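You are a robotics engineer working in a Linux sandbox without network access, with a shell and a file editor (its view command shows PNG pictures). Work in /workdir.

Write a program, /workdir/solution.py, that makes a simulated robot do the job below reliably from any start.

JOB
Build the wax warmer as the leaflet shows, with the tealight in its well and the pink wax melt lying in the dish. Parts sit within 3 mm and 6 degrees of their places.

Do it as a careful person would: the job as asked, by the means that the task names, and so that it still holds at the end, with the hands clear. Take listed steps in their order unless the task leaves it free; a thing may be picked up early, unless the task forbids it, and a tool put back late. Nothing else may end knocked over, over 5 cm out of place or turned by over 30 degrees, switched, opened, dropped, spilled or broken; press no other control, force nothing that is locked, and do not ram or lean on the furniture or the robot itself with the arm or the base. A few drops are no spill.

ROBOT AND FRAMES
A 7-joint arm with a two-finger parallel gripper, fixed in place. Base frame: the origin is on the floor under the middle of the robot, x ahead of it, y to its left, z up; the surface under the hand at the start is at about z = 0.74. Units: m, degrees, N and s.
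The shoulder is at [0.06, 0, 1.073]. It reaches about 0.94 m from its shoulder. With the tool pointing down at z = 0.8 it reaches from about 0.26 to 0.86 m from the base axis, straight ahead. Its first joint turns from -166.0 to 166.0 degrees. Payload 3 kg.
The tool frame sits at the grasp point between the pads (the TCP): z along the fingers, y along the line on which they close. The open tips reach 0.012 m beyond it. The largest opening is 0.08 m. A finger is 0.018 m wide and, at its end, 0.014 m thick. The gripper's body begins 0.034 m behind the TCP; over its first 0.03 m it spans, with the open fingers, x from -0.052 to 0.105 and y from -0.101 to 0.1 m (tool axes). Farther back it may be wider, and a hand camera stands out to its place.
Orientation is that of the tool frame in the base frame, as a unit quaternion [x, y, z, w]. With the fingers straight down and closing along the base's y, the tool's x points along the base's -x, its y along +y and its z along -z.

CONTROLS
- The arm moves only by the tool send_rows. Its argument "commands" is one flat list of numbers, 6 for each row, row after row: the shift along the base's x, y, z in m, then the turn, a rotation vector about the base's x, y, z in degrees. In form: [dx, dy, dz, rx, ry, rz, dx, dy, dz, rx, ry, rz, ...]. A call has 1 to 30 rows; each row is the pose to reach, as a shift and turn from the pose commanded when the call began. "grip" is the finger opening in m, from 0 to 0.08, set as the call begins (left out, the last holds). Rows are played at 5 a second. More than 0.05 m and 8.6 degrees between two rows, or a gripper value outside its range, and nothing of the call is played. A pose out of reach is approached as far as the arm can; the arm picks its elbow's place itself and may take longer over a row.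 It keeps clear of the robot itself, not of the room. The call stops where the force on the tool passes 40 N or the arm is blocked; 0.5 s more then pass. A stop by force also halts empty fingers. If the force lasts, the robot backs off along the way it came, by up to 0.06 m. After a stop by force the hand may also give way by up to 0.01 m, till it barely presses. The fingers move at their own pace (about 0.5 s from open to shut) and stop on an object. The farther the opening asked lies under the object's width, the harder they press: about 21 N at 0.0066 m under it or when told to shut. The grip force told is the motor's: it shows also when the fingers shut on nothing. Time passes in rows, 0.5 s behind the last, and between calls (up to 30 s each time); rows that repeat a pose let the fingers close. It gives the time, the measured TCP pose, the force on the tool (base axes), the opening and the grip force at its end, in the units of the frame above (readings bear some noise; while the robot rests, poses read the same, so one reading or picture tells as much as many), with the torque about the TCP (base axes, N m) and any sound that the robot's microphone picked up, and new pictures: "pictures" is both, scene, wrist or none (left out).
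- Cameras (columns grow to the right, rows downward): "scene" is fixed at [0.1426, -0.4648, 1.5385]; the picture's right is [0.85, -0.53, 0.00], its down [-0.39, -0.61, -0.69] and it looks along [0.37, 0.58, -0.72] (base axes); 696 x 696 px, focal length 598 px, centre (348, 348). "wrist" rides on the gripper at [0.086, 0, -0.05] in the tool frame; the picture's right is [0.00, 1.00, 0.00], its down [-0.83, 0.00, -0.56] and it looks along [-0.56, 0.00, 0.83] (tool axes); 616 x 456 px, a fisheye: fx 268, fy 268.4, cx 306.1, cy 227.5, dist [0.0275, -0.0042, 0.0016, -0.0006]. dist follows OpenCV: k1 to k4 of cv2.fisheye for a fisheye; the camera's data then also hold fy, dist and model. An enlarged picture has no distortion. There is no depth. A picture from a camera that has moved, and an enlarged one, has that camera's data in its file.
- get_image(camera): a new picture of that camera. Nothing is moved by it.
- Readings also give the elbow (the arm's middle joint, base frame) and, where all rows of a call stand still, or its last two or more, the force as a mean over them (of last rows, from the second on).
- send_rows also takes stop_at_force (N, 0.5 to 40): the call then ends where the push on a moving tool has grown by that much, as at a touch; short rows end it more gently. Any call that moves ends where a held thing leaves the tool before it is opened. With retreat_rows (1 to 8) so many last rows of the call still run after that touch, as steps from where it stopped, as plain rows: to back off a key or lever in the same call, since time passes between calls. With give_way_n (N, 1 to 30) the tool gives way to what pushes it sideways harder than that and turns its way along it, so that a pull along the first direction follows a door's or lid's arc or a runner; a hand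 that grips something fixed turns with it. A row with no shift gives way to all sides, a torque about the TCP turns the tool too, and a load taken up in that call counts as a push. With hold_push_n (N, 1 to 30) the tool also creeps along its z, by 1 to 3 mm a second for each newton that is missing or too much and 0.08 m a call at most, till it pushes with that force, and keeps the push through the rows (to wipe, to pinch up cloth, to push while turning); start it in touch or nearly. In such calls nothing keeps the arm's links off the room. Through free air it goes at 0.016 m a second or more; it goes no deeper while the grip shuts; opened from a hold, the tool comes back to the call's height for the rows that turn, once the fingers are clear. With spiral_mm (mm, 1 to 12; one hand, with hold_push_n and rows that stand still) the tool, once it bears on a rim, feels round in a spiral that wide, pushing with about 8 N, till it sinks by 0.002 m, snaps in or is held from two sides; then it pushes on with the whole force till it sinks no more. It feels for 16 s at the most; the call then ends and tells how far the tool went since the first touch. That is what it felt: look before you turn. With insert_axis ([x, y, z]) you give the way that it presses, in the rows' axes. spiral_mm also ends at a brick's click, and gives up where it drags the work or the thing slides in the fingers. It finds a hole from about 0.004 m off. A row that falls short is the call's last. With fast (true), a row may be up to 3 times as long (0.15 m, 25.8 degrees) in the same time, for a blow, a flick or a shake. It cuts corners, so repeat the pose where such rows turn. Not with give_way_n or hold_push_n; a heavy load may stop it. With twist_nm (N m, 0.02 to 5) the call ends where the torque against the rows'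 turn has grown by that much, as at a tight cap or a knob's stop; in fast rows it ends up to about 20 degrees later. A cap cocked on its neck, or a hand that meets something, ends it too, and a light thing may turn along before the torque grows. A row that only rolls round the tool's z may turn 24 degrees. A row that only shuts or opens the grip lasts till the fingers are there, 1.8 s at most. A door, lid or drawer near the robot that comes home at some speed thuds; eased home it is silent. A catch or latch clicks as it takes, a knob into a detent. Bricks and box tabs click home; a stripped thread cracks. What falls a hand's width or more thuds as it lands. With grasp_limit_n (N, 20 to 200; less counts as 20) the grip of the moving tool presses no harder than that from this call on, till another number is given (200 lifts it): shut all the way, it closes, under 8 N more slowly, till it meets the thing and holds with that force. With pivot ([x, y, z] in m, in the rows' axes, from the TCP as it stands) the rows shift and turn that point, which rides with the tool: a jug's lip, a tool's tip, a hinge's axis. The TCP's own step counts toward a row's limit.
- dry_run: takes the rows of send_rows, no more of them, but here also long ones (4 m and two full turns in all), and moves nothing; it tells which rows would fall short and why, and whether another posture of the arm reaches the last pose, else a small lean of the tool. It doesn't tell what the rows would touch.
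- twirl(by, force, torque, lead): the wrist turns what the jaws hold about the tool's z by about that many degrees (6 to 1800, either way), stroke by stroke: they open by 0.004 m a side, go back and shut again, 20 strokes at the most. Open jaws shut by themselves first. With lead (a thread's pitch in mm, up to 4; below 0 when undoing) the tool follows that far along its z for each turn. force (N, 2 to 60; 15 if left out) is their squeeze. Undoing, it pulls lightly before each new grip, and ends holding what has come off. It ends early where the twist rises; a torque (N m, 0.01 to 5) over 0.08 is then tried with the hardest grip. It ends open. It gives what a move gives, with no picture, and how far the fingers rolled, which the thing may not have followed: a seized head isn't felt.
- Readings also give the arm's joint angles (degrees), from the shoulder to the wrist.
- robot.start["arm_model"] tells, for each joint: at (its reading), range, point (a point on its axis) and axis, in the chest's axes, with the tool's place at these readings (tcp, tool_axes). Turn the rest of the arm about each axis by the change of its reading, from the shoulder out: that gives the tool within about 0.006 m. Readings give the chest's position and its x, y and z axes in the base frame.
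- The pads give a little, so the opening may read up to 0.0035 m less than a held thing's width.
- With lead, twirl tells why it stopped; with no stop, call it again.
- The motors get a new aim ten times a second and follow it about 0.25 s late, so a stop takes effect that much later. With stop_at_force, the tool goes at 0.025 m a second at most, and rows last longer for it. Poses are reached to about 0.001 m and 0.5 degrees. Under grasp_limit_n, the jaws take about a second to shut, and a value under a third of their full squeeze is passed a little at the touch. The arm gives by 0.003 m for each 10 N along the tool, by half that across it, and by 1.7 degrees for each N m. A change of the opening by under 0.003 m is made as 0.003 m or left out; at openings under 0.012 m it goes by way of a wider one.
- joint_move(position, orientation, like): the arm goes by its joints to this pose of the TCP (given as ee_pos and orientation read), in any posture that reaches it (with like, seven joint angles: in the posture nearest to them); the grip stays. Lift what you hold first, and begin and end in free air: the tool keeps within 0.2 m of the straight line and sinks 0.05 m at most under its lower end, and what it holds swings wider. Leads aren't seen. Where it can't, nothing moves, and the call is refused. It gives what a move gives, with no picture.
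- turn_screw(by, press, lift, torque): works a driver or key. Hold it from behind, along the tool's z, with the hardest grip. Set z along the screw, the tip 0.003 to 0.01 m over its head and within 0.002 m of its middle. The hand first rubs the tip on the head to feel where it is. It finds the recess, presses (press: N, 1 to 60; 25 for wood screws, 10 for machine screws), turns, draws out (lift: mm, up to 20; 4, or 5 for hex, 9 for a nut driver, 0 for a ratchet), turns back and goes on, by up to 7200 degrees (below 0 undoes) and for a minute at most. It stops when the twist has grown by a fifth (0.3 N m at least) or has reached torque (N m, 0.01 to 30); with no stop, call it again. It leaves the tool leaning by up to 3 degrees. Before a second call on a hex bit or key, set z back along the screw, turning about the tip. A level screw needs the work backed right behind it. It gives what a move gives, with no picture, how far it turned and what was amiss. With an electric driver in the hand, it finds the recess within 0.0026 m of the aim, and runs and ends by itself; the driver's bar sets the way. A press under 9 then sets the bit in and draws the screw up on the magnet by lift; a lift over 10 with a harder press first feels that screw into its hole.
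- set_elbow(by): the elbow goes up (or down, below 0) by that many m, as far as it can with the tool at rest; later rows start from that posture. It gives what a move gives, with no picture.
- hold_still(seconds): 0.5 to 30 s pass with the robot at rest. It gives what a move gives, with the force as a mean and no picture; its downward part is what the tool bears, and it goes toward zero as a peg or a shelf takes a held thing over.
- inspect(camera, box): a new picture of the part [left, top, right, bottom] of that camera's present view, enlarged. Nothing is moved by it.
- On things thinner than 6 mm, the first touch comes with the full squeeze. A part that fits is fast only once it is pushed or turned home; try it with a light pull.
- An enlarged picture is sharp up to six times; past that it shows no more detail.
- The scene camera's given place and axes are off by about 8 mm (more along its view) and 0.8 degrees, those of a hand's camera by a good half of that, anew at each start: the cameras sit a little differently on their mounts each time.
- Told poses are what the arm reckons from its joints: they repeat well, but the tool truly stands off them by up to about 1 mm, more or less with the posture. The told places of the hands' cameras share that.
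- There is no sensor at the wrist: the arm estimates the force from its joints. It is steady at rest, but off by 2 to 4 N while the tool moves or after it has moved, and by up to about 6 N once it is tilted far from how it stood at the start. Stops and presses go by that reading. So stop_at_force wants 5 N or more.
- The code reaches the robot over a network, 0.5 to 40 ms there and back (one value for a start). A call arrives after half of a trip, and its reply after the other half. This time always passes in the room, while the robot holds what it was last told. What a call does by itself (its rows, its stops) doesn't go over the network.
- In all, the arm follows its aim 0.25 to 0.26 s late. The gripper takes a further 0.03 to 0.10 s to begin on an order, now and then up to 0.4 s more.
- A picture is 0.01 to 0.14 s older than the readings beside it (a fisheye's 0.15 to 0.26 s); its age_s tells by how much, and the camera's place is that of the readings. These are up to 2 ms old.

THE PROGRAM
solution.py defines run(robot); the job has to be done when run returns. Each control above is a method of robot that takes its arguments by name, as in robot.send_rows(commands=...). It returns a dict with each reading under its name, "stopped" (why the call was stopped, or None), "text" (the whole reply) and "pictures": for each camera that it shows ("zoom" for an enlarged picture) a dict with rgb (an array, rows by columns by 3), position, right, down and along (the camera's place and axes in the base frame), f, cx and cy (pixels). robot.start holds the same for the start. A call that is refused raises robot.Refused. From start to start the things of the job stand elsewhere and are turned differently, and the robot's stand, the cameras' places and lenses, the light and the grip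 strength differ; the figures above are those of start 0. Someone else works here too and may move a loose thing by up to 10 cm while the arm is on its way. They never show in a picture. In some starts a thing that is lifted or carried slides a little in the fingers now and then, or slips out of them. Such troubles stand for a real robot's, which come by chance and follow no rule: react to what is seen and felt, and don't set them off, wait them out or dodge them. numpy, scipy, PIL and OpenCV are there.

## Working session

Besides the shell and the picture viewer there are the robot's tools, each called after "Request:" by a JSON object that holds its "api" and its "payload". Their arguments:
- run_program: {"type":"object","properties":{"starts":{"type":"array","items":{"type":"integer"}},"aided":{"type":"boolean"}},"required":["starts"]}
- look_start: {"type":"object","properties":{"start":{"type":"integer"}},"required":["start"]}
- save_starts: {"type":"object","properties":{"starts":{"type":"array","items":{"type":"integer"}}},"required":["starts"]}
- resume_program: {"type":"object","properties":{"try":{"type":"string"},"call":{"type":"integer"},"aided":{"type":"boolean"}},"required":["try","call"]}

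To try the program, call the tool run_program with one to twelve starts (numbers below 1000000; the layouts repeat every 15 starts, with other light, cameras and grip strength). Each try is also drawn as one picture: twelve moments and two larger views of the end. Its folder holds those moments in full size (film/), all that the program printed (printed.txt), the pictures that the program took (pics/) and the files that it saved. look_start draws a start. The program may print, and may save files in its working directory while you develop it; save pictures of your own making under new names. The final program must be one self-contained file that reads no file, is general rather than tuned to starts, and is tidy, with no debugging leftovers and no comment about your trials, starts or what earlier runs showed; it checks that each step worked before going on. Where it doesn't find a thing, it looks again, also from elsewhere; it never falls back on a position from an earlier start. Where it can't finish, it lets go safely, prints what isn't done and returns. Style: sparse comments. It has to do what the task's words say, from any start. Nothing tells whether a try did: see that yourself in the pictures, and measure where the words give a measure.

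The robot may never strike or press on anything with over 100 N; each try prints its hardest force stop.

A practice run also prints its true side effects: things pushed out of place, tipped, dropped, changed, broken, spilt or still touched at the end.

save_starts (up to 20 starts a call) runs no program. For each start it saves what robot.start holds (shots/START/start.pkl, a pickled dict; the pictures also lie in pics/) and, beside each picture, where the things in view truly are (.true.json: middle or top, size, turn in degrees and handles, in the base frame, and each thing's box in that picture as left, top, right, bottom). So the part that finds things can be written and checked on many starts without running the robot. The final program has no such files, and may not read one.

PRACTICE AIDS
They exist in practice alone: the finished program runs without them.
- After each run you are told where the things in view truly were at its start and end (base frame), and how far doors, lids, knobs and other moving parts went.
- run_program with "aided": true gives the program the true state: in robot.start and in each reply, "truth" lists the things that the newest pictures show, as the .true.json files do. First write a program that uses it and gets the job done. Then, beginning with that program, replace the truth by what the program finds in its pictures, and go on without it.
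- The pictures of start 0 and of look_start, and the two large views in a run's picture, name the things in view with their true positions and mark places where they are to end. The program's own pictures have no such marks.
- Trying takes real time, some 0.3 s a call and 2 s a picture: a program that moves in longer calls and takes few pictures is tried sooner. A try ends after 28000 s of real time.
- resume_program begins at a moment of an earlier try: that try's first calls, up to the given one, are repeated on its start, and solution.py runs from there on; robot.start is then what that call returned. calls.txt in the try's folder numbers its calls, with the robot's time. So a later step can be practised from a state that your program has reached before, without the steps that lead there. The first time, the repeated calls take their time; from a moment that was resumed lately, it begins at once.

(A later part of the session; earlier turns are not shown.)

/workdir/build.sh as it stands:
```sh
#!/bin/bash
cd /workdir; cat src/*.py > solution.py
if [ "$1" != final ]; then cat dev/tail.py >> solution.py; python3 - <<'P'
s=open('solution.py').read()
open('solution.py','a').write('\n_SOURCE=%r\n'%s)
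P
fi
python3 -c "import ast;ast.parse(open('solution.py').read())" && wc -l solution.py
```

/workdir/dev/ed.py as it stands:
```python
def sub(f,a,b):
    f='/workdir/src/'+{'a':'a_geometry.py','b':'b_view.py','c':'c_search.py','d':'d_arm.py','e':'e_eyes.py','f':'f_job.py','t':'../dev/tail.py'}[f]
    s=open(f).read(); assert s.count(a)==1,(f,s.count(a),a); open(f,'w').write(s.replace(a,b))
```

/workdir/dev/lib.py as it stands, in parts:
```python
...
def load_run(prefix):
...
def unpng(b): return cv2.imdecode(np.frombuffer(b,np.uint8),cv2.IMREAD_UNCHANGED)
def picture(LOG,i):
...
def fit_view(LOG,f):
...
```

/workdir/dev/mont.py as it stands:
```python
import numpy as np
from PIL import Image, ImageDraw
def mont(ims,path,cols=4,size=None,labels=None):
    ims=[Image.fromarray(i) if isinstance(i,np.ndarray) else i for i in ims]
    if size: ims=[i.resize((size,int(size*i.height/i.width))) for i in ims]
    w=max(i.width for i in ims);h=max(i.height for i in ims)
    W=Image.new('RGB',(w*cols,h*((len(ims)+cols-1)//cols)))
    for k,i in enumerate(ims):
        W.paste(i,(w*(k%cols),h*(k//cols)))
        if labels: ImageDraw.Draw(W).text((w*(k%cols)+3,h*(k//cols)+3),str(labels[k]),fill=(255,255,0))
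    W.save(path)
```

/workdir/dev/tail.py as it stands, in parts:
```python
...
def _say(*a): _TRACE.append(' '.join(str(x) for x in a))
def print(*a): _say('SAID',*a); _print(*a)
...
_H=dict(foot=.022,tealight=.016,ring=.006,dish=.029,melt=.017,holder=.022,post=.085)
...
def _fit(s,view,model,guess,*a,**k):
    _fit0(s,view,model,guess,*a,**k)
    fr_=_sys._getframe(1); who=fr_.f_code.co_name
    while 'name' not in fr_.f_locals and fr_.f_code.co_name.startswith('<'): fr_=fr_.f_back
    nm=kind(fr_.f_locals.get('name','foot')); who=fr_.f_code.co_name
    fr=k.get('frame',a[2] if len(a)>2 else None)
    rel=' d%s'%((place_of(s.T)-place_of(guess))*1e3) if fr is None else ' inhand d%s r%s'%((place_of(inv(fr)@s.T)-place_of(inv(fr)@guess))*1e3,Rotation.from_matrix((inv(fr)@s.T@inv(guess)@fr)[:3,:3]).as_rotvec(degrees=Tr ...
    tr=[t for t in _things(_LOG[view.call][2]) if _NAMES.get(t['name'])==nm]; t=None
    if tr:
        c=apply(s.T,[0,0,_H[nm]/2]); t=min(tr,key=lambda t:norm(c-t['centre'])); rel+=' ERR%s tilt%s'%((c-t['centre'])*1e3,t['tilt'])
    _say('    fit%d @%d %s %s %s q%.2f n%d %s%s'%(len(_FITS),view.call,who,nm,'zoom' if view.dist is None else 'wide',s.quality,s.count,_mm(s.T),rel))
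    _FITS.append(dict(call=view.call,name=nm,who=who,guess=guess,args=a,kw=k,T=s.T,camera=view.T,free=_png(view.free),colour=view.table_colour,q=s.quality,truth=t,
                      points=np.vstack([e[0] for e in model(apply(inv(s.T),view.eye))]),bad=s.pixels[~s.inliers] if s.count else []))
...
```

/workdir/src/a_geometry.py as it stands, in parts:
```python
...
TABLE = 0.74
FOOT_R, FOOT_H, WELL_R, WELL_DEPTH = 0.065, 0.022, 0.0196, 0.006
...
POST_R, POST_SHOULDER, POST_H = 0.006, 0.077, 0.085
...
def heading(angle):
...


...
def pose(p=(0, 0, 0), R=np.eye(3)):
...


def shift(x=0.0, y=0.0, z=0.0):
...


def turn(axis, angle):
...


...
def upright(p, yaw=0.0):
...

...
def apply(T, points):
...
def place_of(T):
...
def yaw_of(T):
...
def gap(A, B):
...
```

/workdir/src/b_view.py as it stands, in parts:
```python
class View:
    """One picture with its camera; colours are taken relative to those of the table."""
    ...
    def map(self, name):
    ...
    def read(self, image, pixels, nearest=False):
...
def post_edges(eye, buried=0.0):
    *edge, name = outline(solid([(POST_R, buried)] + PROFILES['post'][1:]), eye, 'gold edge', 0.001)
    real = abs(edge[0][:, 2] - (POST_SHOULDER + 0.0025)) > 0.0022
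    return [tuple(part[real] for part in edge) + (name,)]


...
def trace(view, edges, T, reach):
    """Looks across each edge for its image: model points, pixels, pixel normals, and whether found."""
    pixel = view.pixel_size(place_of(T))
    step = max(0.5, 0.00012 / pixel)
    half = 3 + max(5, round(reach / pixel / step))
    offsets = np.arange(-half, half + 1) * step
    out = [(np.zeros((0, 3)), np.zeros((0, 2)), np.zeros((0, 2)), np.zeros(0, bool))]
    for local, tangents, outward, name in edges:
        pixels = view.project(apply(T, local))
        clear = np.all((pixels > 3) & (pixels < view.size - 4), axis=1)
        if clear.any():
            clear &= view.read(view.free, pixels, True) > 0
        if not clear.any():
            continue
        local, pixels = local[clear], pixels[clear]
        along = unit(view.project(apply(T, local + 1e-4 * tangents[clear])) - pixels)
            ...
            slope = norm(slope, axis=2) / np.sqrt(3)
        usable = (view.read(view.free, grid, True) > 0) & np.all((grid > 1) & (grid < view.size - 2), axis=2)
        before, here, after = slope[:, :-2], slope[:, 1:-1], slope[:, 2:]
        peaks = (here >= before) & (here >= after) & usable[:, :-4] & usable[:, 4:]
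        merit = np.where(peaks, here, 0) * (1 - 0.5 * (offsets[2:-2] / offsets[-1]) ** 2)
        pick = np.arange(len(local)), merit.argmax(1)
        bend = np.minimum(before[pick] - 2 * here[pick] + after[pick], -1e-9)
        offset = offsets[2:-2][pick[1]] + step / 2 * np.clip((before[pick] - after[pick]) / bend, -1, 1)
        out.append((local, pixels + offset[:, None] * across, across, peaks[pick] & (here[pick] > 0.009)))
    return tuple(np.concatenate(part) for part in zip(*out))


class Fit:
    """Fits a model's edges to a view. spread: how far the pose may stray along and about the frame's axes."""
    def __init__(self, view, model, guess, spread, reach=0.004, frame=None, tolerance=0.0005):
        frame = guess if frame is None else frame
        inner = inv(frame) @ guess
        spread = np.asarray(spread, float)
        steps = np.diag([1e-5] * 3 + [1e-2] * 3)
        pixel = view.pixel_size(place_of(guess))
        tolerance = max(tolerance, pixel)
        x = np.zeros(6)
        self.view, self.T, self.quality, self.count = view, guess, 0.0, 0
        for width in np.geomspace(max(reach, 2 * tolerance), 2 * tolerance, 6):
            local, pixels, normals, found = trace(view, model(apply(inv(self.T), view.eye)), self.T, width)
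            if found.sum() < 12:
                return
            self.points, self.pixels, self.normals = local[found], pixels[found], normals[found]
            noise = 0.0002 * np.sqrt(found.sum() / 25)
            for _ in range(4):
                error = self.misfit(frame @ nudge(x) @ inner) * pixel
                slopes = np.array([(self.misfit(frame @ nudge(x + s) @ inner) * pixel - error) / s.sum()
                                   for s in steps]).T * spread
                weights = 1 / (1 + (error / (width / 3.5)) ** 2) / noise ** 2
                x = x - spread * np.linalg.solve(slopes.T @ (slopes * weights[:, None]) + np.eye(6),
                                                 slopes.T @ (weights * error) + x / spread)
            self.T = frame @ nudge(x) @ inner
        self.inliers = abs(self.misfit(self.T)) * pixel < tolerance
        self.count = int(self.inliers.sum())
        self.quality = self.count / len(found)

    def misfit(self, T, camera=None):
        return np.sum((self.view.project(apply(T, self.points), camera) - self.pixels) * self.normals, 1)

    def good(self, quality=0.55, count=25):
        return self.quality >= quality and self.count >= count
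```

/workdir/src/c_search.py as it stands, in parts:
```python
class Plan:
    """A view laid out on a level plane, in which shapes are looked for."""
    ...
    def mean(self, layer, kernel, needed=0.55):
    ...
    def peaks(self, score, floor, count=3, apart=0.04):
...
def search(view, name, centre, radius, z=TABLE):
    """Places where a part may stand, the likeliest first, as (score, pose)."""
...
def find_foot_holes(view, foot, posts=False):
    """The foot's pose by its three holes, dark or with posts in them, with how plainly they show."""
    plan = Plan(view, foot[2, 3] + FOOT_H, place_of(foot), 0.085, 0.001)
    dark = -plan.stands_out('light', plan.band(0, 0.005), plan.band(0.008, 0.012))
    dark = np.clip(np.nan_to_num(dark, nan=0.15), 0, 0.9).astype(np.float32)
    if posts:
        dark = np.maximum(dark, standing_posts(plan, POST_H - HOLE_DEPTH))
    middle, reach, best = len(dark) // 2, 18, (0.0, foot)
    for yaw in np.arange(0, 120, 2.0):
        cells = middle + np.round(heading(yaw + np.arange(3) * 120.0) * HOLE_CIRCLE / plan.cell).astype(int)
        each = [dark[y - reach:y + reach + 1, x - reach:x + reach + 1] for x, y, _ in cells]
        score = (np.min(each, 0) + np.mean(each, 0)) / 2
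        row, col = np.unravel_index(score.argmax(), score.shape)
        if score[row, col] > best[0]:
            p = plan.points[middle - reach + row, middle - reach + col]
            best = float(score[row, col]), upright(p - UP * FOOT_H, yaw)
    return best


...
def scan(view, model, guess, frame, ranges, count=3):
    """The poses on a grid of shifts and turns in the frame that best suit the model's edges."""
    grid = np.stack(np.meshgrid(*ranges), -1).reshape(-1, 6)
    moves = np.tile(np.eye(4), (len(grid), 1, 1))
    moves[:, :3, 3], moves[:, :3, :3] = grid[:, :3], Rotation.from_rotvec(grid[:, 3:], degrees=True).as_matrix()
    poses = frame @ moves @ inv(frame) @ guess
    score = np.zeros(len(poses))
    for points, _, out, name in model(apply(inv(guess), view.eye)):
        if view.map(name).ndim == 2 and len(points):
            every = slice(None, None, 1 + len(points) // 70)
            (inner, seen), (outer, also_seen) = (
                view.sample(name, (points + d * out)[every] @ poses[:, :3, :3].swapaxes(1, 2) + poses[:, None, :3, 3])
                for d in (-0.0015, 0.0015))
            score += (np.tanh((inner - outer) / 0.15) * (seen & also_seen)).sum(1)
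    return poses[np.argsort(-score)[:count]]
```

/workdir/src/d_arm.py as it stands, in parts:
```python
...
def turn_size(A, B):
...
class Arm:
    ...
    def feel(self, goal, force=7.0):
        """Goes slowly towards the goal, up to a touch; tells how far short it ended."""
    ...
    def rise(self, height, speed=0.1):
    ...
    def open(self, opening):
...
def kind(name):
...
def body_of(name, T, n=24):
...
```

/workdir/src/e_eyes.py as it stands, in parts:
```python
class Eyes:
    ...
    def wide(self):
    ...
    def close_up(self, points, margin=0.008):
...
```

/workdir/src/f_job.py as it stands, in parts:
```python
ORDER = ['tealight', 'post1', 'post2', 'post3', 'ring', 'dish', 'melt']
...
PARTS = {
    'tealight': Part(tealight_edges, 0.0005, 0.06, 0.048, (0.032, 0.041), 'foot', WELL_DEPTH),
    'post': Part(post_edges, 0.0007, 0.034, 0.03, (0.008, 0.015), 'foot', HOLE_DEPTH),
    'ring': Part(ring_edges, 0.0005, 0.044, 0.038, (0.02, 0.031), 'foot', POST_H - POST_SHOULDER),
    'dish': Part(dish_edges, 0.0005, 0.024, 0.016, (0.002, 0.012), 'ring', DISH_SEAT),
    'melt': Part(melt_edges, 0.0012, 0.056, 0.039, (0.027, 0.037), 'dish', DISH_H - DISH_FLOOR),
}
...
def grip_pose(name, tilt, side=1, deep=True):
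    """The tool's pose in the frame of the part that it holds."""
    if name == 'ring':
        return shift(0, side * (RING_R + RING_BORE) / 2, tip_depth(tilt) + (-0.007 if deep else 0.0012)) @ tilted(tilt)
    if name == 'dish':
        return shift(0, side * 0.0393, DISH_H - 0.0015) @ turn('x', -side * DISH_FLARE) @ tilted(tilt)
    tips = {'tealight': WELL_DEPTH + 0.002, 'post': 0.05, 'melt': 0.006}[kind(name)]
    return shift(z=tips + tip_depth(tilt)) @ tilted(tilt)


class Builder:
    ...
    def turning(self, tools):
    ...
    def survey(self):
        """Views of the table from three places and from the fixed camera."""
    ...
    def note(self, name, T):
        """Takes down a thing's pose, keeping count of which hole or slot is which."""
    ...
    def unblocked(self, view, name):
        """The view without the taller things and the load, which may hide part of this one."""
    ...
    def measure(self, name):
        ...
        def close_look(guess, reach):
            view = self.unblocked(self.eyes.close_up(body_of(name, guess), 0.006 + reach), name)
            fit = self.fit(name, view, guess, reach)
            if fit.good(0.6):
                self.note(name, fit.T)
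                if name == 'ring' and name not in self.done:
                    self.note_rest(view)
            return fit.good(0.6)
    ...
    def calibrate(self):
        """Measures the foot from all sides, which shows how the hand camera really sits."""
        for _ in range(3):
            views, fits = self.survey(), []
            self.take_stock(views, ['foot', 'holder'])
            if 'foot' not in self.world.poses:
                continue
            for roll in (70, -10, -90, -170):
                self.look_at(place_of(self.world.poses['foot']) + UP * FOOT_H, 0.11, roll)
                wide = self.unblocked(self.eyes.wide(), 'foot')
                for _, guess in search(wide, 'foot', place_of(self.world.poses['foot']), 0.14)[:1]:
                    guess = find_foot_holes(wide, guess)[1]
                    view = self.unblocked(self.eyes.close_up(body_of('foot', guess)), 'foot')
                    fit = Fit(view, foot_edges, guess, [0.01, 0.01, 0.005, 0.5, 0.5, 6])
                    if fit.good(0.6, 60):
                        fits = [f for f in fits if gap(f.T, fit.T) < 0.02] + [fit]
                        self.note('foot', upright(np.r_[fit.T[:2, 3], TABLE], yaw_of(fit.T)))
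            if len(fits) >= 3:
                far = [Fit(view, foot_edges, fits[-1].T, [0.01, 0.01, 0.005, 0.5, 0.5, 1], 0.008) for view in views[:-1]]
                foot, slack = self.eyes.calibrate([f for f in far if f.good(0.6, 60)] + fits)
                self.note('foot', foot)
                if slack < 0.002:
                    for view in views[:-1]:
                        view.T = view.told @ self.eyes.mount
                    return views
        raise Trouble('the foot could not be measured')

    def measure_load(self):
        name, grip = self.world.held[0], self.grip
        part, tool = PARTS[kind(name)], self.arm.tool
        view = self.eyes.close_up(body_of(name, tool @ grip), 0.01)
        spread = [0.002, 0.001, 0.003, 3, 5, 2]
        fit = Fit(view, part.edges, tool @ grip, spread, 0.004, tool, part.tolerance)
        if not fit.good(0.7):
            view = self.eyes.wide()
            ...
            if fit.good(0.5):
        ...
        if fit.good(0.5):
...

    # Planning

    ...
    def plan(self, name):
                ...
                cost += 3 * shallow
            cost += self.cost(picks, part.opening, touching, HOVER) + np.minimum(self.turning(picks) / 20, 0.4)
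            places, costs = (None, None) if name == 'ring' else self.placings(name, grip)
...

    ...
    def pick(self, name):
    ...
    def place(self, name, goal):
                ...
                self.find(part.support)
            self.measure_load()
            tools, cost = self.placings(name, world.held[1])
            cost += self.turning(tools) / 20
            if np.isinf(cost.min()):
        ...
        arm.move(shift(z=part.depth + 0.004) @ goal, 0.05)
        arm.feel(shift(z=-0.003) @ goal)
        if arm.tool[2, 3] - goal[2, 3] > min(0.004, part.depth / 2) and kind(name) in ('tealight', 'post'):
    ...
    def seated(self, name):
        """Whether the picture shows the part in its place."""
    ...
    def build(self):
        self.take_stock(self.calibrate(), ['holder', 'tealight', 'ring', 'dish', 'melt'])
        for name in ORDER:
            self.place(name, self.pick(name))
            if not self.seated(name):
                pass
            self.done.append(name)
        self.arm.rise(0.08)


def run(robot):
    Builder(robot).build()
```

View /workdir/a.png

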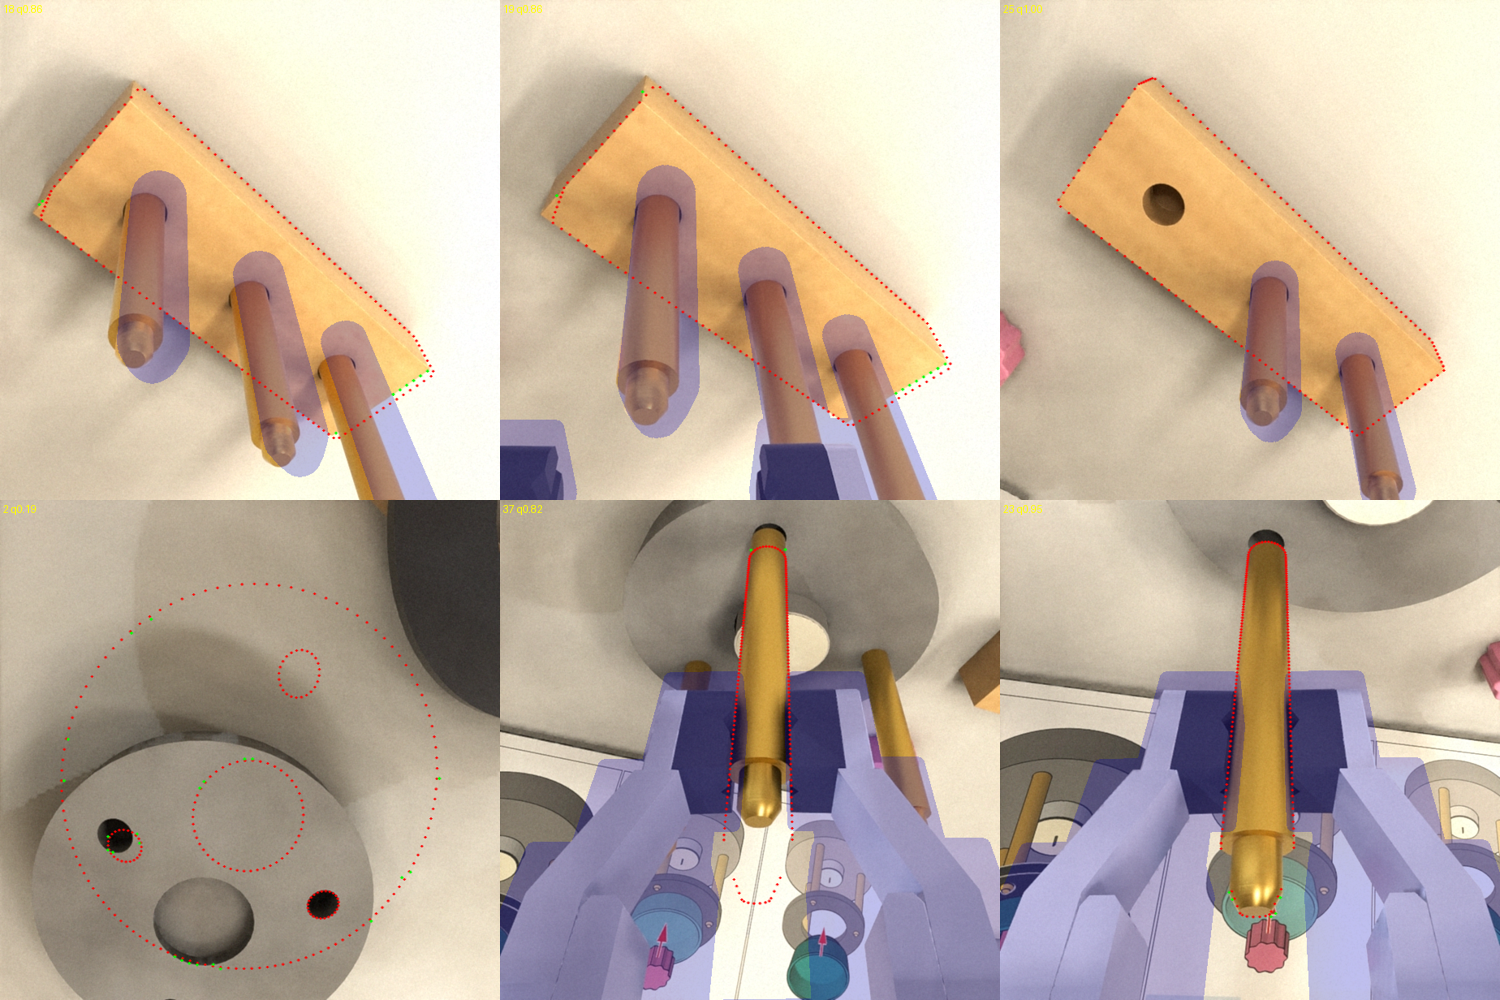

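```bash
cd /workdir; for r in runs/009_start* runs/007*; do echo $r; grep -E "measure_load (ring|dish|melt)|seated (ring|dish|melt) " $r/trace.txt | sed -E 's/ +fit[0-9]+ @[0-9]+ //; s/\[[^]]*\] lean/lean/' | cut -c1-150; done; grep -n -B3 -A6 "left the" runs/009_start1/trace.txt | cut -c1-250; tail -5 runs/009_start1/printed.txt
```

```text
runs/009_start0
runs/009_start1
runs/009_start2
measure_load ring wide q0.95 n180 lean 0.1 yaw -51 inhand d[ 0.1 -0.4 -0.1] r[ 0.1  0.1 -0.3] ERR[ 0.3  0.7 -0.3] tilt0
measure_load ring wide q0.92 n173 lean 0.1 yaw -53 inhand d[-0.2 -0.   0. ] r[ 0.   0.1 -0.2] ERR[ 0.6  0.8 -0.3] tilt0
seated ring zoom q0.93 n216 lean 0.1 yaw -52 d[-0.2 -0.3 -0.1] ERR[0.2 0.6 0. ] tilt0
runs/009_start3
measure_load ring wide q0.87 n165 lean 0.4 yaw -17 inhand d[0.6 0.9 1.2] r[-0.3  0.1 -1.6] ERR[-1.1  0.6 -0.3] tilt0
measure_load ring wide q0.84 n158 lean 0.6 yaw -17 inhand d[0.6 0.7 1.1] r[-0.3  0.1 -1.5] ERR[-1.   1.1  0.2] tilt1
seated ring zoom q0.88 n203 lean 0.2 yaw -18 d[-0.  -0.1  0.2] ERR[-1.3  0.9  0.3] tilt0
measure_load dish wide q0.87 n90 lean 0.9 yaw 43 inhand d[ 1.8 -0.5  1.6] r[ 0.4  0.8 -0.7] ERR[-2.   0.3 -0.8] tilt1
measure_load dish wide q0.81 n84 lean 0.7 yaw 32 inhand d[ 1.5 -0.6  1.6] r[ 0.6  0.5 -0.5] ERR[-1.1  0.7 -0.6] tilt1
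measure_load dish wide q0.91 n94 lean 0.6 yaw 32 inhand d[ 2.  -0.6  0.9] r[ 1.   0.8 -0.7] ERR[-1.5  0.5  0.4] tilt1
seated dish zoom q0.99 n144 lean 0.5 yaw -18 d[-0.  -0.1 -1.2] ERR[-2.   0.9 -0.8] tilt0
measure_load melt zoom q0.91 n83 lean 3.0 yaw 15 inhand d[1.4 1.2 0.7] r[-0.5  3.3 -0.6] ERR[-1.1  0.6  1. ] tilt0
measure_load melt zoom q0.88 n82 lean 0.7 yaw 15 inhand d[0.8 1.3 1.3] r[-0.3  2.6 -0.4] ERR[-0.5  0.8  0.3] tilt3
seated melt zoom q0.76 n103 lean 0.0 yaw -37 d[ 3.5  2.  -0.1] ERR[ 3.   4.4 -5.9] tilt11
runs/009_start4
measure_load ring wide q0.96 n177 lean 1.4 yaw -33 inhand d[-0.6 -1.3  1.9] r[ 1.6  0.1 -1.6] ERR[ 0.1 -0.2  0.3] tilt1
measure_load ring wide q0.95 n175 lean 0.2 yaw -33 inhand d[-0.9 -1.4  1.9] r[ 1.6  0.  -1.5] ERR[-0.2 -0.6  0.4] tilt0
seated ring zoom q0.91 n210 lean 0.0 yaw -34 d[-0.   0.9 -0.2] ERR[ 0.1 -1.2  0.1] tilt0
runs/009_start5
measure_load ring wide q0.92 n153 lean 0.1 yaw 59 inhand d[-1.1  0.7 -0.5] r[-0.  -0.1 -0.2] ERR[ 0.7  1.6 -0.2] tilt0
measure_load ring wide q0.91 n151 lean 0.1 yaw 59 inhand d[-1.2  0.5 -0.4] r[-0.1 -0.1 -0.4] ERR[-0.1  0.5 -0.4] tilt0
seated ring zoom q0.97 n205 lean 0.1 yaw 59 d[-0.   0.5  0.1] ERR[ 0.5  1.5 -0. ] tilt0
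runs/007_start7
63-  #57 t78 rows4 {'grip': 0.0} [393.9 516.7 809.7] F [0.5 1.3 1.5] w12.1 
64-  #58 t80 rows8  [394.  517.  834.2] F [ 1.3  2.3 -0.4] w12.1 
65-place post1
66:  #59 t81 rows17  [394.2 517.1 897.3] F [0.5 0.3 0.2] w0.0 stopped in row 3: the held thing left the tool
67-TROUBLE it slipped out of the fingers
68-SAID Trouble it slipped out of the fingers
69-cpu 12 calls 60
Trouble it slipped out of the fingersgrep: runs/007_start7/trace.txt: No such file or directory
```

```bash
cd /workdir; cat > /tmp/e.py <<'E'
exec(open('dev/ed.py').read())
sub('b', '''    def good(self, quality=0.55, count=25):
        return self.quality >= quality and self.count >= count
''', '''    def good(self, quality=0.55, count=25):
        return self.quality >= quality and self.count >= count


def best_fit(fit, guess, apart=0.004):
    """Fits from the guess and, unless that matches closely, from places around it."""
    first = fit(guess)
    if first.good(0.93):
        return first
    others = [fit(first.T @ pose(heading(angle) * apart)) for angle in (0, 90, 180, 270)]
    best = max(others, key=lambda f: f.count)
    return best if best.count > first.count + 3 else first
''')
sub('c', "plan = Plan(view, foot[2, 3] + FOOT_H, place_of(foot), 0.085, 0.001)", "plan = Plan(view, foot[2, 3] + FOOT_H, place_of(foot), 0.11, 0.001)")
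sub('c', "middle, reach, best = len(dark) // 2, 18, (0.0, foot)", "middle, reach, best = len(dark) // 2, 48, (0.0, foot)")
sub('f', '''            fit = self.fit(name, view, guess, reach)
            if fit.good(0.6):''', '''            fit = best_fit(lambda T: self.fit(name, view, T, reach), guess)
            if fit.good(0.6):''')
sub('f', '''                for _, guess in search(wide, 'foot', place_of(self.world.poses['foot']), 0.14)[:1]:
                    guess = find_foot_holes(wide, guess)[1]
                    view = self.unblocked(self.eyes.close_up(body_of('foot', guess)), 'foot')
                    fit = Fit(view, foot_edges, guess, [0.01, 0.01, 0.005, 0.5, 0.5, 6])
                    if fit.good(0.6, 60):
                        fits = [f for f in fits if gap(f.T, fit.T) < 0.02] + [fit]
                        self.note('foot', upright(np.r_[fit.T[:2, 3], TABLE], yaw_of(fit.T)))
''', '''                last = fits[-1].T if fits else self.world.poses['foot']
                places = [last] + [T for _, T in search(wide, 'foot', place_of(last), 0.14, last[2, 3])]
                fit = max((Fit(wide, foot_edges, find_foot_holes(wide, T)[1], spread, 0.006) for T in places),
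                          key=lambda f: f.count)
                view = self.unblocked(self.eyes.close_up(body_of('foot', fit.T)), 'foot')
                fit = Fit(view, foot_edges, fit.T, spread)
                if fit.good(0.6, 60):
                    fits = [f for f in fits if gap(f.T, fit.T) < 0.02] + [fit]
                    self.note('foot', upright(np.r_[fit.T[:2, 3], TABLE], yaw_of(fit.T)))
''')
sub('f', '''        for _ in range(3):
            views, fits = self.survey(), []''', '''        spread = [0.01, 0.01, 0.005, 0.5, 0.5, 6]
        for _ in range(3):
            views, fits = self.survey(), []''')
sub('f', "far = [Fit(view, foot_edges, fits[-1].T, [0.01, 0.01, 0.005, 0.5, 0.5, 1], 0.008) for view in views[:-1]]", "far = [Fit(view, foot_edges, fits[-1].T, spread, 0.008) for view in views[:-1]]")
s=open('src/f_job.py').read()
a=s.index('    def measure_load'); b=s.index('    # Planning')
s=s[:a]+'''    def measure_load(self, view):
        """Measures how the load lies in the fingers; it may have slid down or swung about the pads."""
        name, grip = self.world.held[0], self.grip
        part, tool = PARTS[kind(name)], self.arm.tool
        frame = tool @ shift(z=0.004) @ turn('y', np.degrees(np.arctan2(-tool[2, 0], -tool[2, 2])))
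        loose = name in ('ring', 'dish')
        spread = [0.002, 0.001, 0.003, 3, 5, 2] if loose else [0.0005, 0.0003, 0.003, 1, 3, 1]

        def fit(T):
            return Fit(view, part.edges, T, spread, 0.003, frame, part.tolerance)
        best = fit(tool @ grip)
        if not best.good(0.93):
            ranges = [np.arange(-0.006, 0.0061, 0.002), [0], np.arange(-0.004, 0.0241, 0.002), [0], np.arange(-45, 46, 3), [0]]
            other = max(map(fit, scan(view, part.edges, tool @ grip, frame, ranges)), key=lambda f: f.count)
            if other.count > best.count + 4 and other.good(0.6):
                best, self.grip = other, inv(tool) @ other.T
        if best.good(0.5):
            slight = gap(best.T, tool @ self.grip) < 0.002 and turn_size(best.T, tool @ self.grip) < 3.5
            self.world.held = name, self.grip if slight and not loose else inv(tool) @ best.T
        return best.good(0.5)

'''+s[b:]
s=s.replace("self.measure_load()","self.measure_load(self.eyes.wide())")
open('src/f_job.py','w').write(s)
sub('f', "np.minimum(self.turning(picks) / 20, 0.4)", "np.minimum(turn_size(picks, self.arm.aim) / 20, 0.4)")
sub('f', "cost += self.turning(tools) / 20", "cost += turn_size(tools, arm.aim) / 20")
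sub('f', "'post': 0.05, 'melt': 0.006}", "'post': 0.05, 'melt': 0.009}")
sub('f', "0.056, 0.039, (0.027, 0.037)", "0.056, 0.037, (0.027, 0.037)")
sub('f', "arm.feel(shift(z=-0.003) @ goal)", "arm.feel(shift(z=0.0015 if name == 'melt' else -0.003) @ goal)")
sub('f', '''        for name in ORDER:
            self.place(name, self.pick(name))
            if not self.seated(name):
                pass
''', '''        for name in ORDER:
            try:
                self.place(name, self.pick(name))
            except Dropped:
                self.world.held = None
                self.eyes.wide()
                self.arm.open(0.05)
                self.arm.rise(0.06)
                self.eyes.wide()
                self.survey()
                raise
            if not self.seated(name):
                pass
''')
sub('t', '''    _say('    fit%d @%d''', '''        if fr is not None: rel+=' TRUE%s'%((apply(inv(fr),t['centre'])-apply(inv(fr)@guess,[0,0,_H[nm]/2]))*1e3)
    _say('    fit%d @%d''')
sub('t', "while 'name' not in fr_.f_locals and fr_.f_code.co_name.startswith('<'): fr_=fr_.f_back", "while 'name' not in fr_.f_locals and (fr_.f_code.co_name.startswith('<') or fr_.f_code.co_name in ('fit','best_fit')): fr_=fr_.f_back")
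E
python3 /tmp/e.py && ./build.sh
cat > dev/t_load.py <<'E'
exec(open('/workdir/dev/lib.py').read())
class O: pass
for run_ in sys.argv[1:]:
    LOG,F=load_run(run_); last=None
    for i,f in enumerate(F):
        if f['who']!='measure_load' or f['call']==last: continue
        last=f['call']
        # the wide view taken just before
        c=f['call']; rep=LOG[c][2]
        v=fit_view(LOG,f); tool=f['args'][2]
        b=O(); b.world=O(); b.arm=O(); b.arm.tool=tool; b.grip=inv(tool)@f['guess']; b.world.held=(f['name'],b.grip); g0=b.grip
        t0=time.time(); ok=Builder.measure_load(b,v); T=tool@b.world.held[1]
        H={'tealight':.016,'ring':.006,'dish':.029,'melt':.017,'post':.085}[f['name']]
        c=apply(T,[0,0,H/2]); print(run_,i,f['name'],ok,'d',((place_of(b.world.held[1])-place_of(g0))*1e3).round(1),'rot %.1f'%turn_size(b.world.held[1],g0),'err',((c-f['truth']['centre'])*1e3).round(1),'%.2fs'%(time.time()-t0))
E
python3 dev/t_load.py 009_start0 009_start2 009_start3
```

```text
1488 solution.py
009_start0 14 tealight True d [0. 0. 0.] rot 0.0 err [1.1 0.1 0.5] 0.16s
009_start0 16 tealight True d [0. 0. 0.] rot 0.0 err [1.9 0.  0.3] 0.02s
009_start0 21 post True d [0. 0. 0.] rot 0.0 err [ 4.2  0.8 -0.8] 0.02s
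009_start0 23 post True d [0. 0. 0.] rot 0.0 err [ 3.8  0.9 -0.4] 0.02s
009_start0 28 post True d [0. 0. 0.] rot 0.0 err [-0.3  1.8 -0.3] 0.11s
009_start0 30 post True d [0. 0. 0.] rot 0.0 err [ 0.7  0.9 -0.5] 0.02s
009_start0 35 post True d [-7.7 -1.2 21. ] rot 13.3 err [ -1.5  -0.9 -10.6] 0.10s
009_start0 37 post True d [-7.3 -1.  21. ] rot 12.9 err [ -1.    0.1 -10.4] 0.10s
009_start0 39 post True d [-8.2 -0.9 21.5] rot 14.1 err [ -0.8  -0.1 -11. ] 0.10s
009_start0 41 post True d [-19.2   0.3  14.8] rot 25.7 err [ 2.1  0.1 -7.8] 0.15s
009_start2 10 tealight True d [-3.2  0.4  1.4] rot 3.0 err [ 2.   3.8 -1.8] 0.13s
009_start2 12 tealight True d [0. 0. 0.] rot 0.0 err [ 1.1  0.8 -0.4] 0.08s
009_start2 17 post True d [0. 0. 0.] rot 0.0 err [ 2.   3.4 -2.2] 0.02s
009_start2 19 post True d [0. 0. 0.] rot 0.0 err [ 1.3  3.  -2.3] 0.02s
009_start2 24 post True d [0. 0. 0.] rot 0.0 err [0.3 0.8 0.3] 0.02s
009_start2 26 post True d [0. 0. 0.] rot 0.0 err [ 0.9  1.6 -0. ] 0.02s
009_start2 31 post True d [0. 0. 0.] rot 0.0 err [ 2.   1.  -0.4] 0.02s
009_start2 33 post True d [0. 0. 0.] rot 0.0 err [1.7 0.7 0.5] 0.02s
009_start2 42 ring True d [ 0.1 -0.4 -0.1] rot 0.3 err [ 0.3  0.7 -0.3] 0.04s
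009_start2 44 ring True d [-0.2 -0.   0. ] rot 0.3 err [ 0.6  0.8 -0.3] 0.19s
009_start3 10 tealight True d [0. 0. 0.] rot 0.0 err [0.1 1.  0.7] 0.02s
009_start3 12 tealight True d [0. 0. 0.] rot 0.0 err [-0.2  0.8  0.2] 0.02s
009_start3 17 post True d [0. 0. 0.] rot 0.0 err [ 0.9 -0.2  0.2] 0.02s
009_start3 19 post True d [0. 0. 0.] rot 0.0 err [ 0.5 -0.3  0.7] 0.02s
009_start3 24 post True d [0. 0. 0.] rot 0.0 err [ 0.6 -0.6  0.5] 0.02s
009_start3 26 post True d [0. 0. 0.] rot 0.0 err [ 1.  -0.3 -0.1] 0.02s
009_start3 31 post True d [0. 0. 0.] rot 0.0 err [0.6 0.9 1.5] 0.02s
009_start3 33 post True d [-0.1  1.4  1.6] rot 0.6 err [ 0.3  1.8 -0.4] 0.02s
009_start3 46 ring True d [0.6 0.9 1.2] rot 1.6 err [-1.1  0.6 -0.3] 0.20s
009_start3 48 ring True d [0.6 0.7 1.1] rot 1.5 err [-1.   1.1  0.2] 0.20s
009_start3 58 dish True d [ 1.8 -0.5  1.6] rot 1.2 err [-2.   0.3 -0.8] 0.11s
009_start3 60 dish True d [ 1.6 -0.6  1.6] rot 0.9 err [-1.1  0.7 -0.6] 0.10s
009_start3 62 dish True d [ 1.9 -0.6  0.9] rot 1.5 err [-1.5  0.5  0.4] 0.10s
009_start3 67 melt True d [0. 0. 0.] rot 0.0 err [ 0.2 -0.2  1.7] 0.09s
009_start3 69 melt True d [0. 0. 0.] rot 0.0 err [ 0.2 -0.2  1.7] 0.10s
```

```bash
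cd /workdir; cat > /tmp/e.py <<'E'
exec(open('dev/ed.py').read())
sub('b', '''    real = abs(edge[0][:, 2] - (POST_SHOULDER + 0.0025)) > 0.0022
    return [tuple(part[real] for part in edge) + (name,)]
''', '''    z = edge[0][:, 2]
    foot, shaft = z < buried + 1e-5, (z > buried + 1e-5) & (z < POST_SHOULDER)
    return [tuple(part[chosen] for part in edge) + (name,) for chosen in (shaft, foot, z > POST_SHOULDER + 0.0047)]
''')
sub('b', '''    """Looks across each edge for its image: model points, pixels, pixel normals, and whether found."""''','''    """Looks across each edge for its image: model points, pixels, pixel normals, whether found, which edge."""''')
sub('b', "np.zeros(0, bool))]\n    for local, tangents, outward, name in edges:", "np.zeros(0, bool), np.zeros(0, int))]\n    for number, (local, tangents, outward, name) in enumerate(edges):")
sub('b', "        out.append((local, pixels + offset[:, None] * across, across, peaks[pick] & (here[pick] > 0.009)))", "        found = peaks[pick] & (here[pick] > 0.009)\n        out.append((local, pixels + offset[:, None] * across, across, found, np.full(len(local), number)))")
sub('b', "local, pixels, normals, found = trace(", "local, pixels, normals, found, edge = trace(")
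sub('b', "self.view, self.T, self.quality, self.count = view, guess, 0.0, 0", "self.view, self.T, self.quality, self.evenness, self.count = view, guess, 0.0, 0.0, 0")
sub('b', "        self.quality = self.count / len(found)\n", """        self.quality = self.count / len(found)
        totals = np.bincount(edge)
        matched = np.bincount(edge[found], self.inliers, len(totals))
        self.evenness = float(np.mean((matched / np.maximum(totals, 1))[totals >= min(5, totals.max())]))
""")
sub('c', "score += (np.tanh((inner - outer) / 0.15) * (seen & also_seen)).sum(1)", "score += (np.tanh((inner - outer) / 0.15) * (seen & also_seen)).mean(1)")
sub('f', '''        if not best.good(0.93):
            ranges = [np.arange(-0.006, 0.0061, 0.002), [0], np.arange(-0.004, 0.0241, 0.002), [0], np.arange(-45, 46, 3), [0]]
            other = max(map(fit, scan(view, part.edges, tool @ grip, frame, ranges)), key=lambda f: f.count)
            if other.count > best.count + 4 and other.good(0.6):''', '''        if best.evenness < 0.9:
            ranges = [[0], [0], np.arange(-0.004, 0.0241, 0.001), [0], np.arange(-40, 41, 2), [0]]
            other = max(map(fit, scan(view, part.edges, tool @ grip, frame, ranges)), key=lambda f: f.evenness)
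            if other.evenness > best.evenness + 0.1 and other.good(0.6):''')
sub('t', "q%.2f n%d %s%s'%(len(_FITS),view.call,who,nm,'zoom' if view.dist is None else 'wide',s.quality,", "q%.2f e%.2f n%d %s%s'%(len(_FITS),view.call,who,nm,'zoom' if view.dist is None else 'wide',s.quality,s.evenness,")
E
python3 /tmp/e.py && ./build.sh
cat > dev/t_load.py <<'E'
exec(open('/workdir/dev/lib.py').read())
class O: pass
_f0=Fit.__init__; ALL=[]
def _f(s,*a,**k): _f0(s,*a,**k); ALL.append(s)
Fit.__init__=_f
only=sys.argv[1]; ims=[]
for run_ in sys.argv[2:]:
    LOG,F=load_run(run_); last=None
    for i,f in enumerate(F):
        if f['who']!='measure_load' or f['call']==last or f['name'] not in only: continue
        last=f['call']
        c=f['call']; rep=LOG[c][2]
        tool=pose(rep['ee_pos'],Rotation.from_quat(rep['orientation']).as_matrix()) if 'ee_pos' in rep else f['args'][2]
        v=fit_view(LOG,f); ALL.clear()
        b=O(); b.world=O(); b.arm=O(); b.arm.tool=tool; b.grip=inv(tool)@f['guess']; b.world.held=(f['name'],b.grip); g0=b.grip
        t0=time.time(); ok=Builder.measure_load(b,v); T=tool@b.world.held[1]
        H={'tealight':.016,'ring':.006,'dish':.029,'melt':.017,'post':.085}[f['name']]
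        c=apply(T,[0,0,H/2]); print(run_,i,f['name'],ok,'d',((place_of(b.world.held[1])-place_of(g0))*1e3).round(1),'rot %.1f'%turn_size(b.world.held[1],g0),'err',((c-f['truth']['centre'])*1e3).round(1),'raw',(place_of(inv(tool)@ALL[0].T)*1e3-place_of(g0)*1e3).round(1),['%.2f'%a.evenness for a in ALL])
E
python3 dev/t_load.py post,tealight,melt 009_start0 009_start2 009_start3 009_start4 009_start5
```

```text
1493 solution.py
009_start0 14 tealight True d [0. 0. 0.] rot 0.0 err [1.1 0.1 0.5] raw [-0.2  0.1  0. ] ['0.79', '0.80', '0.80', '0.80']
009_start0 16 tealight True d [0. 0. 0.] rot 0.0 err [1.9 0.  0.3] raw [-1.  -0.3  0.4] ['0.98']
009_start0 21 post True d [0. 0. 0.] rot 0.0 err [ 4.2  0.8 -0.8] raw [ 1.9 -0.2  0.1] ['0.95']
009_start0 23 post True d [0. 0. 0.] rot 0.0 err [ 3.8  0.9 -0.4] raw [ 1.8 -0.4  0.4] ['0.88', '0.88', '0.84', '0.88']
009_start0 28 post True d [0. 0. 0.] rot 0.0 err [-0.3  1.8 -0.3] raw [-0.3 -1.8 -0.1] ['0.93']
009_start0 30 post True d [0. 0. 0.] rot 0.0 err [ 0.7  0.9 -0.5] raw [-0.1 -1.  -0.4] ['0.93']
009_start0 35 post True d [-1.1 -0.8 11.7] rot 0.4 err [ 1.3 -0.2 -0.1] raw [-1.9 -0.8  7.3] ['0.61', '1.00', '1.00', '1.00']
009_start0 37 post True d [-0.8 -0.6 11.8] rot 0.1 err [ 2.   0.8 -0.2] raw [-1.7 -0.7  1.6] ['0.54', '0.97', '0.97', '0.97']
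009_start0 39 post True d [-1.2 -0.4 11.5] rot 0.6 err [1.7 0.4 0.3] raw [-1.6 -0.4  3.6] ['0.56', '1.00', '1.00', '1.00']
009_start0 41 post True d [-0.8  0.  11.5] rot 0.3 err [ 1.7  0.1 -0.3] raw [-2.8 -0.   2.6] ['0.58', '0.97', '0.97', '0.97']
009_start2 10 tealight True d [0. 0. 0.] rot 0.0 err [ 0.9  1.2 -0.4] raw [-1.5  0.4  0.4] ['0.90', '0.89', '0.89', '0.90']
009_start2 12 tealight True d [0. 0. 0.] rot 0.0 err [ 1.1  0.8 -0.4] raw [-1.6  0.4 -0.3] ['0.94']
009_start2 17 post True d [ 1.2  0.4 -2.1] rot 1.1 err [ 1.5  3.2 -0.1] raw [-0.2  0.5 -0.2] ['0.86', '0.98', '0.98', '0.98']
009_start2 19 post True d [ 1.   0.4 -2.2] rot 1.0 err [ 0.8  2.8 -0.2] raw [-0.6  0.5 -0.2] ['0.87', '0.95', '0.95', '0.97']
009_start2 24 post True d [0. 0. 0.] rot 0.0 err [0.3 0.8 0.3] raw [-0.9  0.1  0.4] ['0.98']
009_start2 26 post True d [0. 0. 0.] rot 0.0 err [ 0.9  1.6 -0. ] raw [-0.9  0.1  0.3] ['0.98']
009_start2 31 post True d [0. 0. 0.] rot 0.0 err [ 2.   1.  -0.4] raw [-0.2  0.8  0.1] ['0.97']
009_start2 33 post True d [0. 0. 0.] rot 0.0 err [1.7 0.7 0.5] raw [-0.4  0.9 -0. ] ['0.97']
009_start3 10 tealight True d [0. 0. 0.] rot 0.0 err [0.1 1.  0.7] raw [-1.6  0.9  0.7] ['0.95']
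009_start3 12 tealight True d [0. 0. 0.] rot 0.0 err [-0.2  0.8  0.2] raw [-1.5  0.8  0.6] ['0.98']
009_start3 17 post True d [0. 0. 0.] rot 0.0 err [ 0.9 -0.2  0.2] raw [0.1 1.6 0.7] ['0.96']
009_start3 19 post True d [0. 0. 0.] rot 0.0 err [ 0.5 -0.3  0.7] raw [0.5 1.3 0.7] ['0.97']
009_start3 24 post True d [0. 0. 0.] rot 0.0 err [ 0.6 -0.6  0.5] raw [0.4 0.7 0.5] ['1.00']
009_start3 26 post True d [0. 0. 0.] rot 0.0 err [ 1.  -0.3 -0.1] raw [0.3 0.6 0.5] ['1.00']
009_start3 31 post True d [-0.2  1.2  1.6] rot 0.4 err [ 0.3  2.  -0.1] raw [-0.2  1.2  1.6] ['0.95']
009_start3 33 post True d [-0.   1.4  1.6] rot 0.7 err [ 0.3  1.8 -0.4] raw [-0.   1.4  1.6] ['0.98']
009_start3 67 melt True d [0. 0. 0.] rot 0.0 err [ 0.2 -0.2  1.7] raw [0.7 0.8 1.1] ['0.90']
009_start3 69 melt True d [0. 0. 0.] rot 0.0 err [ 0.2 -0.2  1.7] raw [0.4 0.7 1.7] ['0.84', '0.85', '0.87', '0.84']
009_start4 10 tealight True d [0. 0. 0.] rot 0.0 err [ 0.3 -0.1  0.9] raw [-1.1 -0.8  1. ] ['0.96']
009_start4 12 tealight True d [0. 0. 0.] rot 0.0 err [ 0.4 -0.3  0.8] raw [-0.8 -0.5  1. ] ['0.97']
009_start4 17 post True d [0. 0. 0.] rot 0.0 err [-1.1  0.4  0.5] raw [-1.8 -0.6 -0.2] ['1.00']
009_start4 19 post True d [0. 0. 0.] rot 0.0 err [-0.5 -0.6  0.6] raw [-1.5 -0.9 -0.2] ['1.00']
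009_start4 24 post True d [0. 0. 0.] rot 0.0 err [ 0.3 -0.6  0.4] raw [-0.6  0.5  0.3] ['0.97']
009_start4 26 post True d [0. 0. 0.] rot 0.0 err [-0.5 -0.1  1.1] raw [-0.5  0.2  0.7] ['0.97']
009_start4 31 post True d [0. 0. 0.] rot 0.0 err [-0.9 -0.1  0.4] raw [-1.3 -0.9 -0.1] ['0.97']
009_start4 33 post True d [0. 0. 0.] rot 0.0 err [-0.1 -0.1  0. ] raw [-1.  -0.5  0.1] ['0.98']
009_start5 10 tealight True d [0. 0. 0.] rot 0.0 err [0.5 0.1 0.1] raw [-1.6 -0.6 -0.1] ['0.98']
009_start5 12 tealight True d [0. 0. 0.] rot 0.0 err [ 0.7 -0.5 -0. ] raw [-1.3 -0.7 -0. ] ['0.97']
009_start5 18 post True d [-2.   0.4 -0.2] rot 1.5 err [-0.1  1.3 -0.9] raw [-2.   0.4 -0.2] ['0.90']
009_start5 20 post True d [-1.9  0.6 -0.6] rot 1.3 err [0.1 1.8 0.7] raw [-1.9  0.6 -0.6] ['0.98']
009_start5 25 post True d [0. 0. 0.] rot 0.0 err [ 0.6  1.2 -0.7] raw [-0.7  0.5 -0.2] ['0.98']
009_start5 27 post True d [0. 0. 0.] rot 0.0 err [ 0.9  0.7 -0.1] raw [-0.8  0.7  0. ] ['0.98']
009_start5 32 post True d [0. 0. 0.] rot 0.0 err [ 0.3  1.4 -0.4] raw [-0.9  0.2 -0.2] ['1.00']
009_start5 34 post True d [0. 0. 0.] rot 0.0 err [-0.8  1.3  0.2] raw [-0.9 -0.1  0.1] ['1.00']
```

```bash
cd /workdir; cat > /tmp/t.py <<'E'
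exec(open('/workdir/dev/lib.py').read())
LOG,F=load_run('009_start0')
st=LOG[0][2]; tool0=pose(st['ee_pos'],Rotation.from_quat(st['orientation']).as_matrix()); M=inv(tool0)@View(picture(LOG,0) if 0 else dict(st['pictures']['wrist'],rgb=unpng(st['pictures']['wrist']['rgb']))).told
for c in (91,92,93,94,95,96,97,98,99):
    n,k,r=LOG[c]
    s=''
    if r['pictures']:
        v=View(picture(LOG,c)); s=(place_of(v.told)*1e3, list(r['pictures'].values())[0].get('age_s'), place_of(v.told@inv(M))*1e3 if v.dist is not None else '')
    print(c,n,r.get('ee_pos'),r.get('orientation'),r.get('time'),s)
print(LOG[92][2].keys(), LOG[93][2].keys(), LOG[93][2]['text'][:600])
E
python3 /tmp/t.py
```

```text
91 send_rows [0.6147, 0.1728, 0.8541] [-0.645, 0.764, 0.001, -0.001] 136.6 
92 get_image None None None (array([601.4,  88.2, 904.4]), 0.218, array([615.9753, 172.1732, 854.0756]))
93 inspect None None None (array([602.3,  87.9, 904. ]), 0.219, '')
94 send_rows [0.6137, 0.1718, 0.8319] [-0.645, 0.764, 0.003, 0.002] 138.7 
95 get_image None None None (array([600.1,  86.7, 881.5]), 0.229, array([614.9509, 170.9957, 831.7991]))
96 inspect None None None (array([600.1,  86.7, 881.5]), 0.242, '')
97 send_rows [0.6147, 0.1714, 0.8279] [-0.645, 0.764, 0.005, 0.01] 140.0 
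98 send_rows [0.614, 0.1725, 0.8106] [-0.645, 0.764, 0.007, 0.01] 141.7 
99 send_rows [0.6144, 0.171, 0.8117] [-0.645, 0.764, 0.007, 0.01] 142.6 
dict_keys(['stopped', 'text', 'taken', 'truth', 'pictures']) dict_keys(['stopped', 'text', '1.88 times; it has an f, cx and cy of its own', 'truth', 'pictures']) 1.88 times; it has an f, cx and cy of its own
```

```bash
cd /workdir; cat > /tmp/t.py <<'E'
exec(open('/workdir/dev/lib.py').read())
for run_ in ('009_start0','009_start3'):
    LOG,F=load_run(run_)
    def tool(r): return pose(r['ee_pos'],Rotation.from_quat(r['orientation']).as_matrix())
    def cam(p):
        u,_,vt=np.linalg.svd(np.array([p['right'],p['down'],p['along']],float).T); return pose(p['position'],u@vt)
    st=LOG[0][2]; M=inv(tool(st))@cam(st['pictures']['wrist']); print(M[:3,3], st['pictures']['wrist']['right'],st['pictures']['wrist']['position'])
    out=[]
    for c,(n,k,r) in enumerate(LOG):
        if 'ee_pos' in r: T=tool(r); lastk=k; lc=c
        for a,p in r['pictures'].items():
            if a!='scene' and 60<c<125:
                C=cam(p); s='%d(+%d) %s %s'%(c,c-lc,a,(apply(inv(T),place_of(C))-M[:3,3])*1e3)
                if a=='wrist': s+=' rot %s'%Rotation.from_matrix((inv(T)@C@inv(M))[:3,:3]).as_rotvec(degrees=True)
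                np.set_printoptions(precision=2); out.append(s)
    print('\n'.join(out))
E
python3 /tmp/t.py
```

```text
[ 0.0853  0.0004 -0.0502] [ 0.0009  1.     -0.0012] [0.1931 0.3511 1.057 ]
63(+1) zoom [ 0.1631 -0.634   0.1395]
65(+1) zoom [ 0.1  -0.72 -0.36]
71(+1) wrist [ 0.02 -0.19 -0.18] rot [0.02 0.02 0.08]
72(+2) zoom [ 0.12 -0.17 -0.19]
74(+1) wrist [-0.25 -0.29  0.18] rot [0.04 0.05 0.09]
75(+2) zoom [-0.25 -0.29  0.18]
81(+1) zoom [-0.03 -0.64  0.28]
84(+1) zoom [-0.03 -0.8  -0.12]
86(+1) zoom [ 0.19 -0.75 -0.02]
92(+1) wrist [ 0.34 -1.36 -0.08] rot [-0.09  0.07  0.05]
93(+2) zoom [ 0.49 -2.3   0.31]
95(+1) wrist [ 0.53 -1.19  0.  ] rot [0.01 0.06 0.11]
96(+2) zoom [ 0.53 -1.19  0.  ]
101(+1) zoom [ 0.62 -1.26  0.1 ]
104(+1) zoom [ 0.16 -0.68  0.02]
106(+1) wrist [ 0.17 -0.85  0.08] rot [0.02 0.01 0.08]
112(+1) zoom [ 0.16 -0.66 -0.03]
113(+2) zoom [ 0.16 -0.66 -0.03]
115(+1) zoom [ 0.3  -0.66 -0.09]
116(+2) zoom [ 0.24 -0.79 -0.09]
118(+1) zoom [ 0.25 -0.47 -0.02]
119(+2) zoom [ 0.25 -0.47 -0.02]
121(+1) zoom [ 0.01 -0.19 -0.03]
122(+2) zoom [ 0.01 -0.19 -0.03]
[ 0.09  0.   -0.05] [0. 1. 0.] [ 0.46 -0.    1.04]
61(+1) zoom [-0.52 -0.22 -0.22]
64(+1) zoom [-0.53  0.01 -0.02]
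66(+1) zoom [-0.49 -0.21 -0.11]
72(+1) zoom [ 0.19 -0.55 -0.2 ]
73(+2) zoom [ 0.19 -0.55 -0.2 ]
75(+1) zoom [ 0.   -0.75 -0.19]
76(+2) zoom [ 0.   -0.75 -0.19]
81(+1) zoom [ 0.03 -0.66  0.02]
84(+1) zoom [-0.86  0.04 -0.24]
86(+1) zoom [-0.79 -0.17 -0.04]
92(+1) zoom [-0.4  -0.17 -0.04]
93(+2) zoom [-0.4  -0.17 -0.04]
95(+1) zoom [-0.51 -0.12 -0.14]
96(+2) zoom [-0.51 -0.12 -0.14]
102(+1) zoom [-0.6  -0.09  0.18]
105(+1) zoom [-0.3  -0.52 -0.07]
107(+1) zoom [-1.28 -0.01 -0.26]
109(+1) wrist [-1.41 -0.44 -0.17] rot [-0.1  -0.09 -0.05]
110(+2) wrist [-1.41 -0.44 -0.17] rot [-0.1  -0.09 -0.05]
112(+1) zoom [-1.62 -0.52 -0.26]
114(+1) wrist [-1.48 -0.03 -0.17] rot [-0.1  -0.1  -0.06]
120(+1) zoom [-0.88 -0.03 -0.05]
121(+2) wrist [-0.88 -0.03 -0.05] rot [-0.09 -0.06  0.  ]
123(+1) zoom [-0.99 -0.13 -0.18]
124(+2) wrist [-0.99 -0.14 -0.28] rot [-0.07  0.02  0.02]
```

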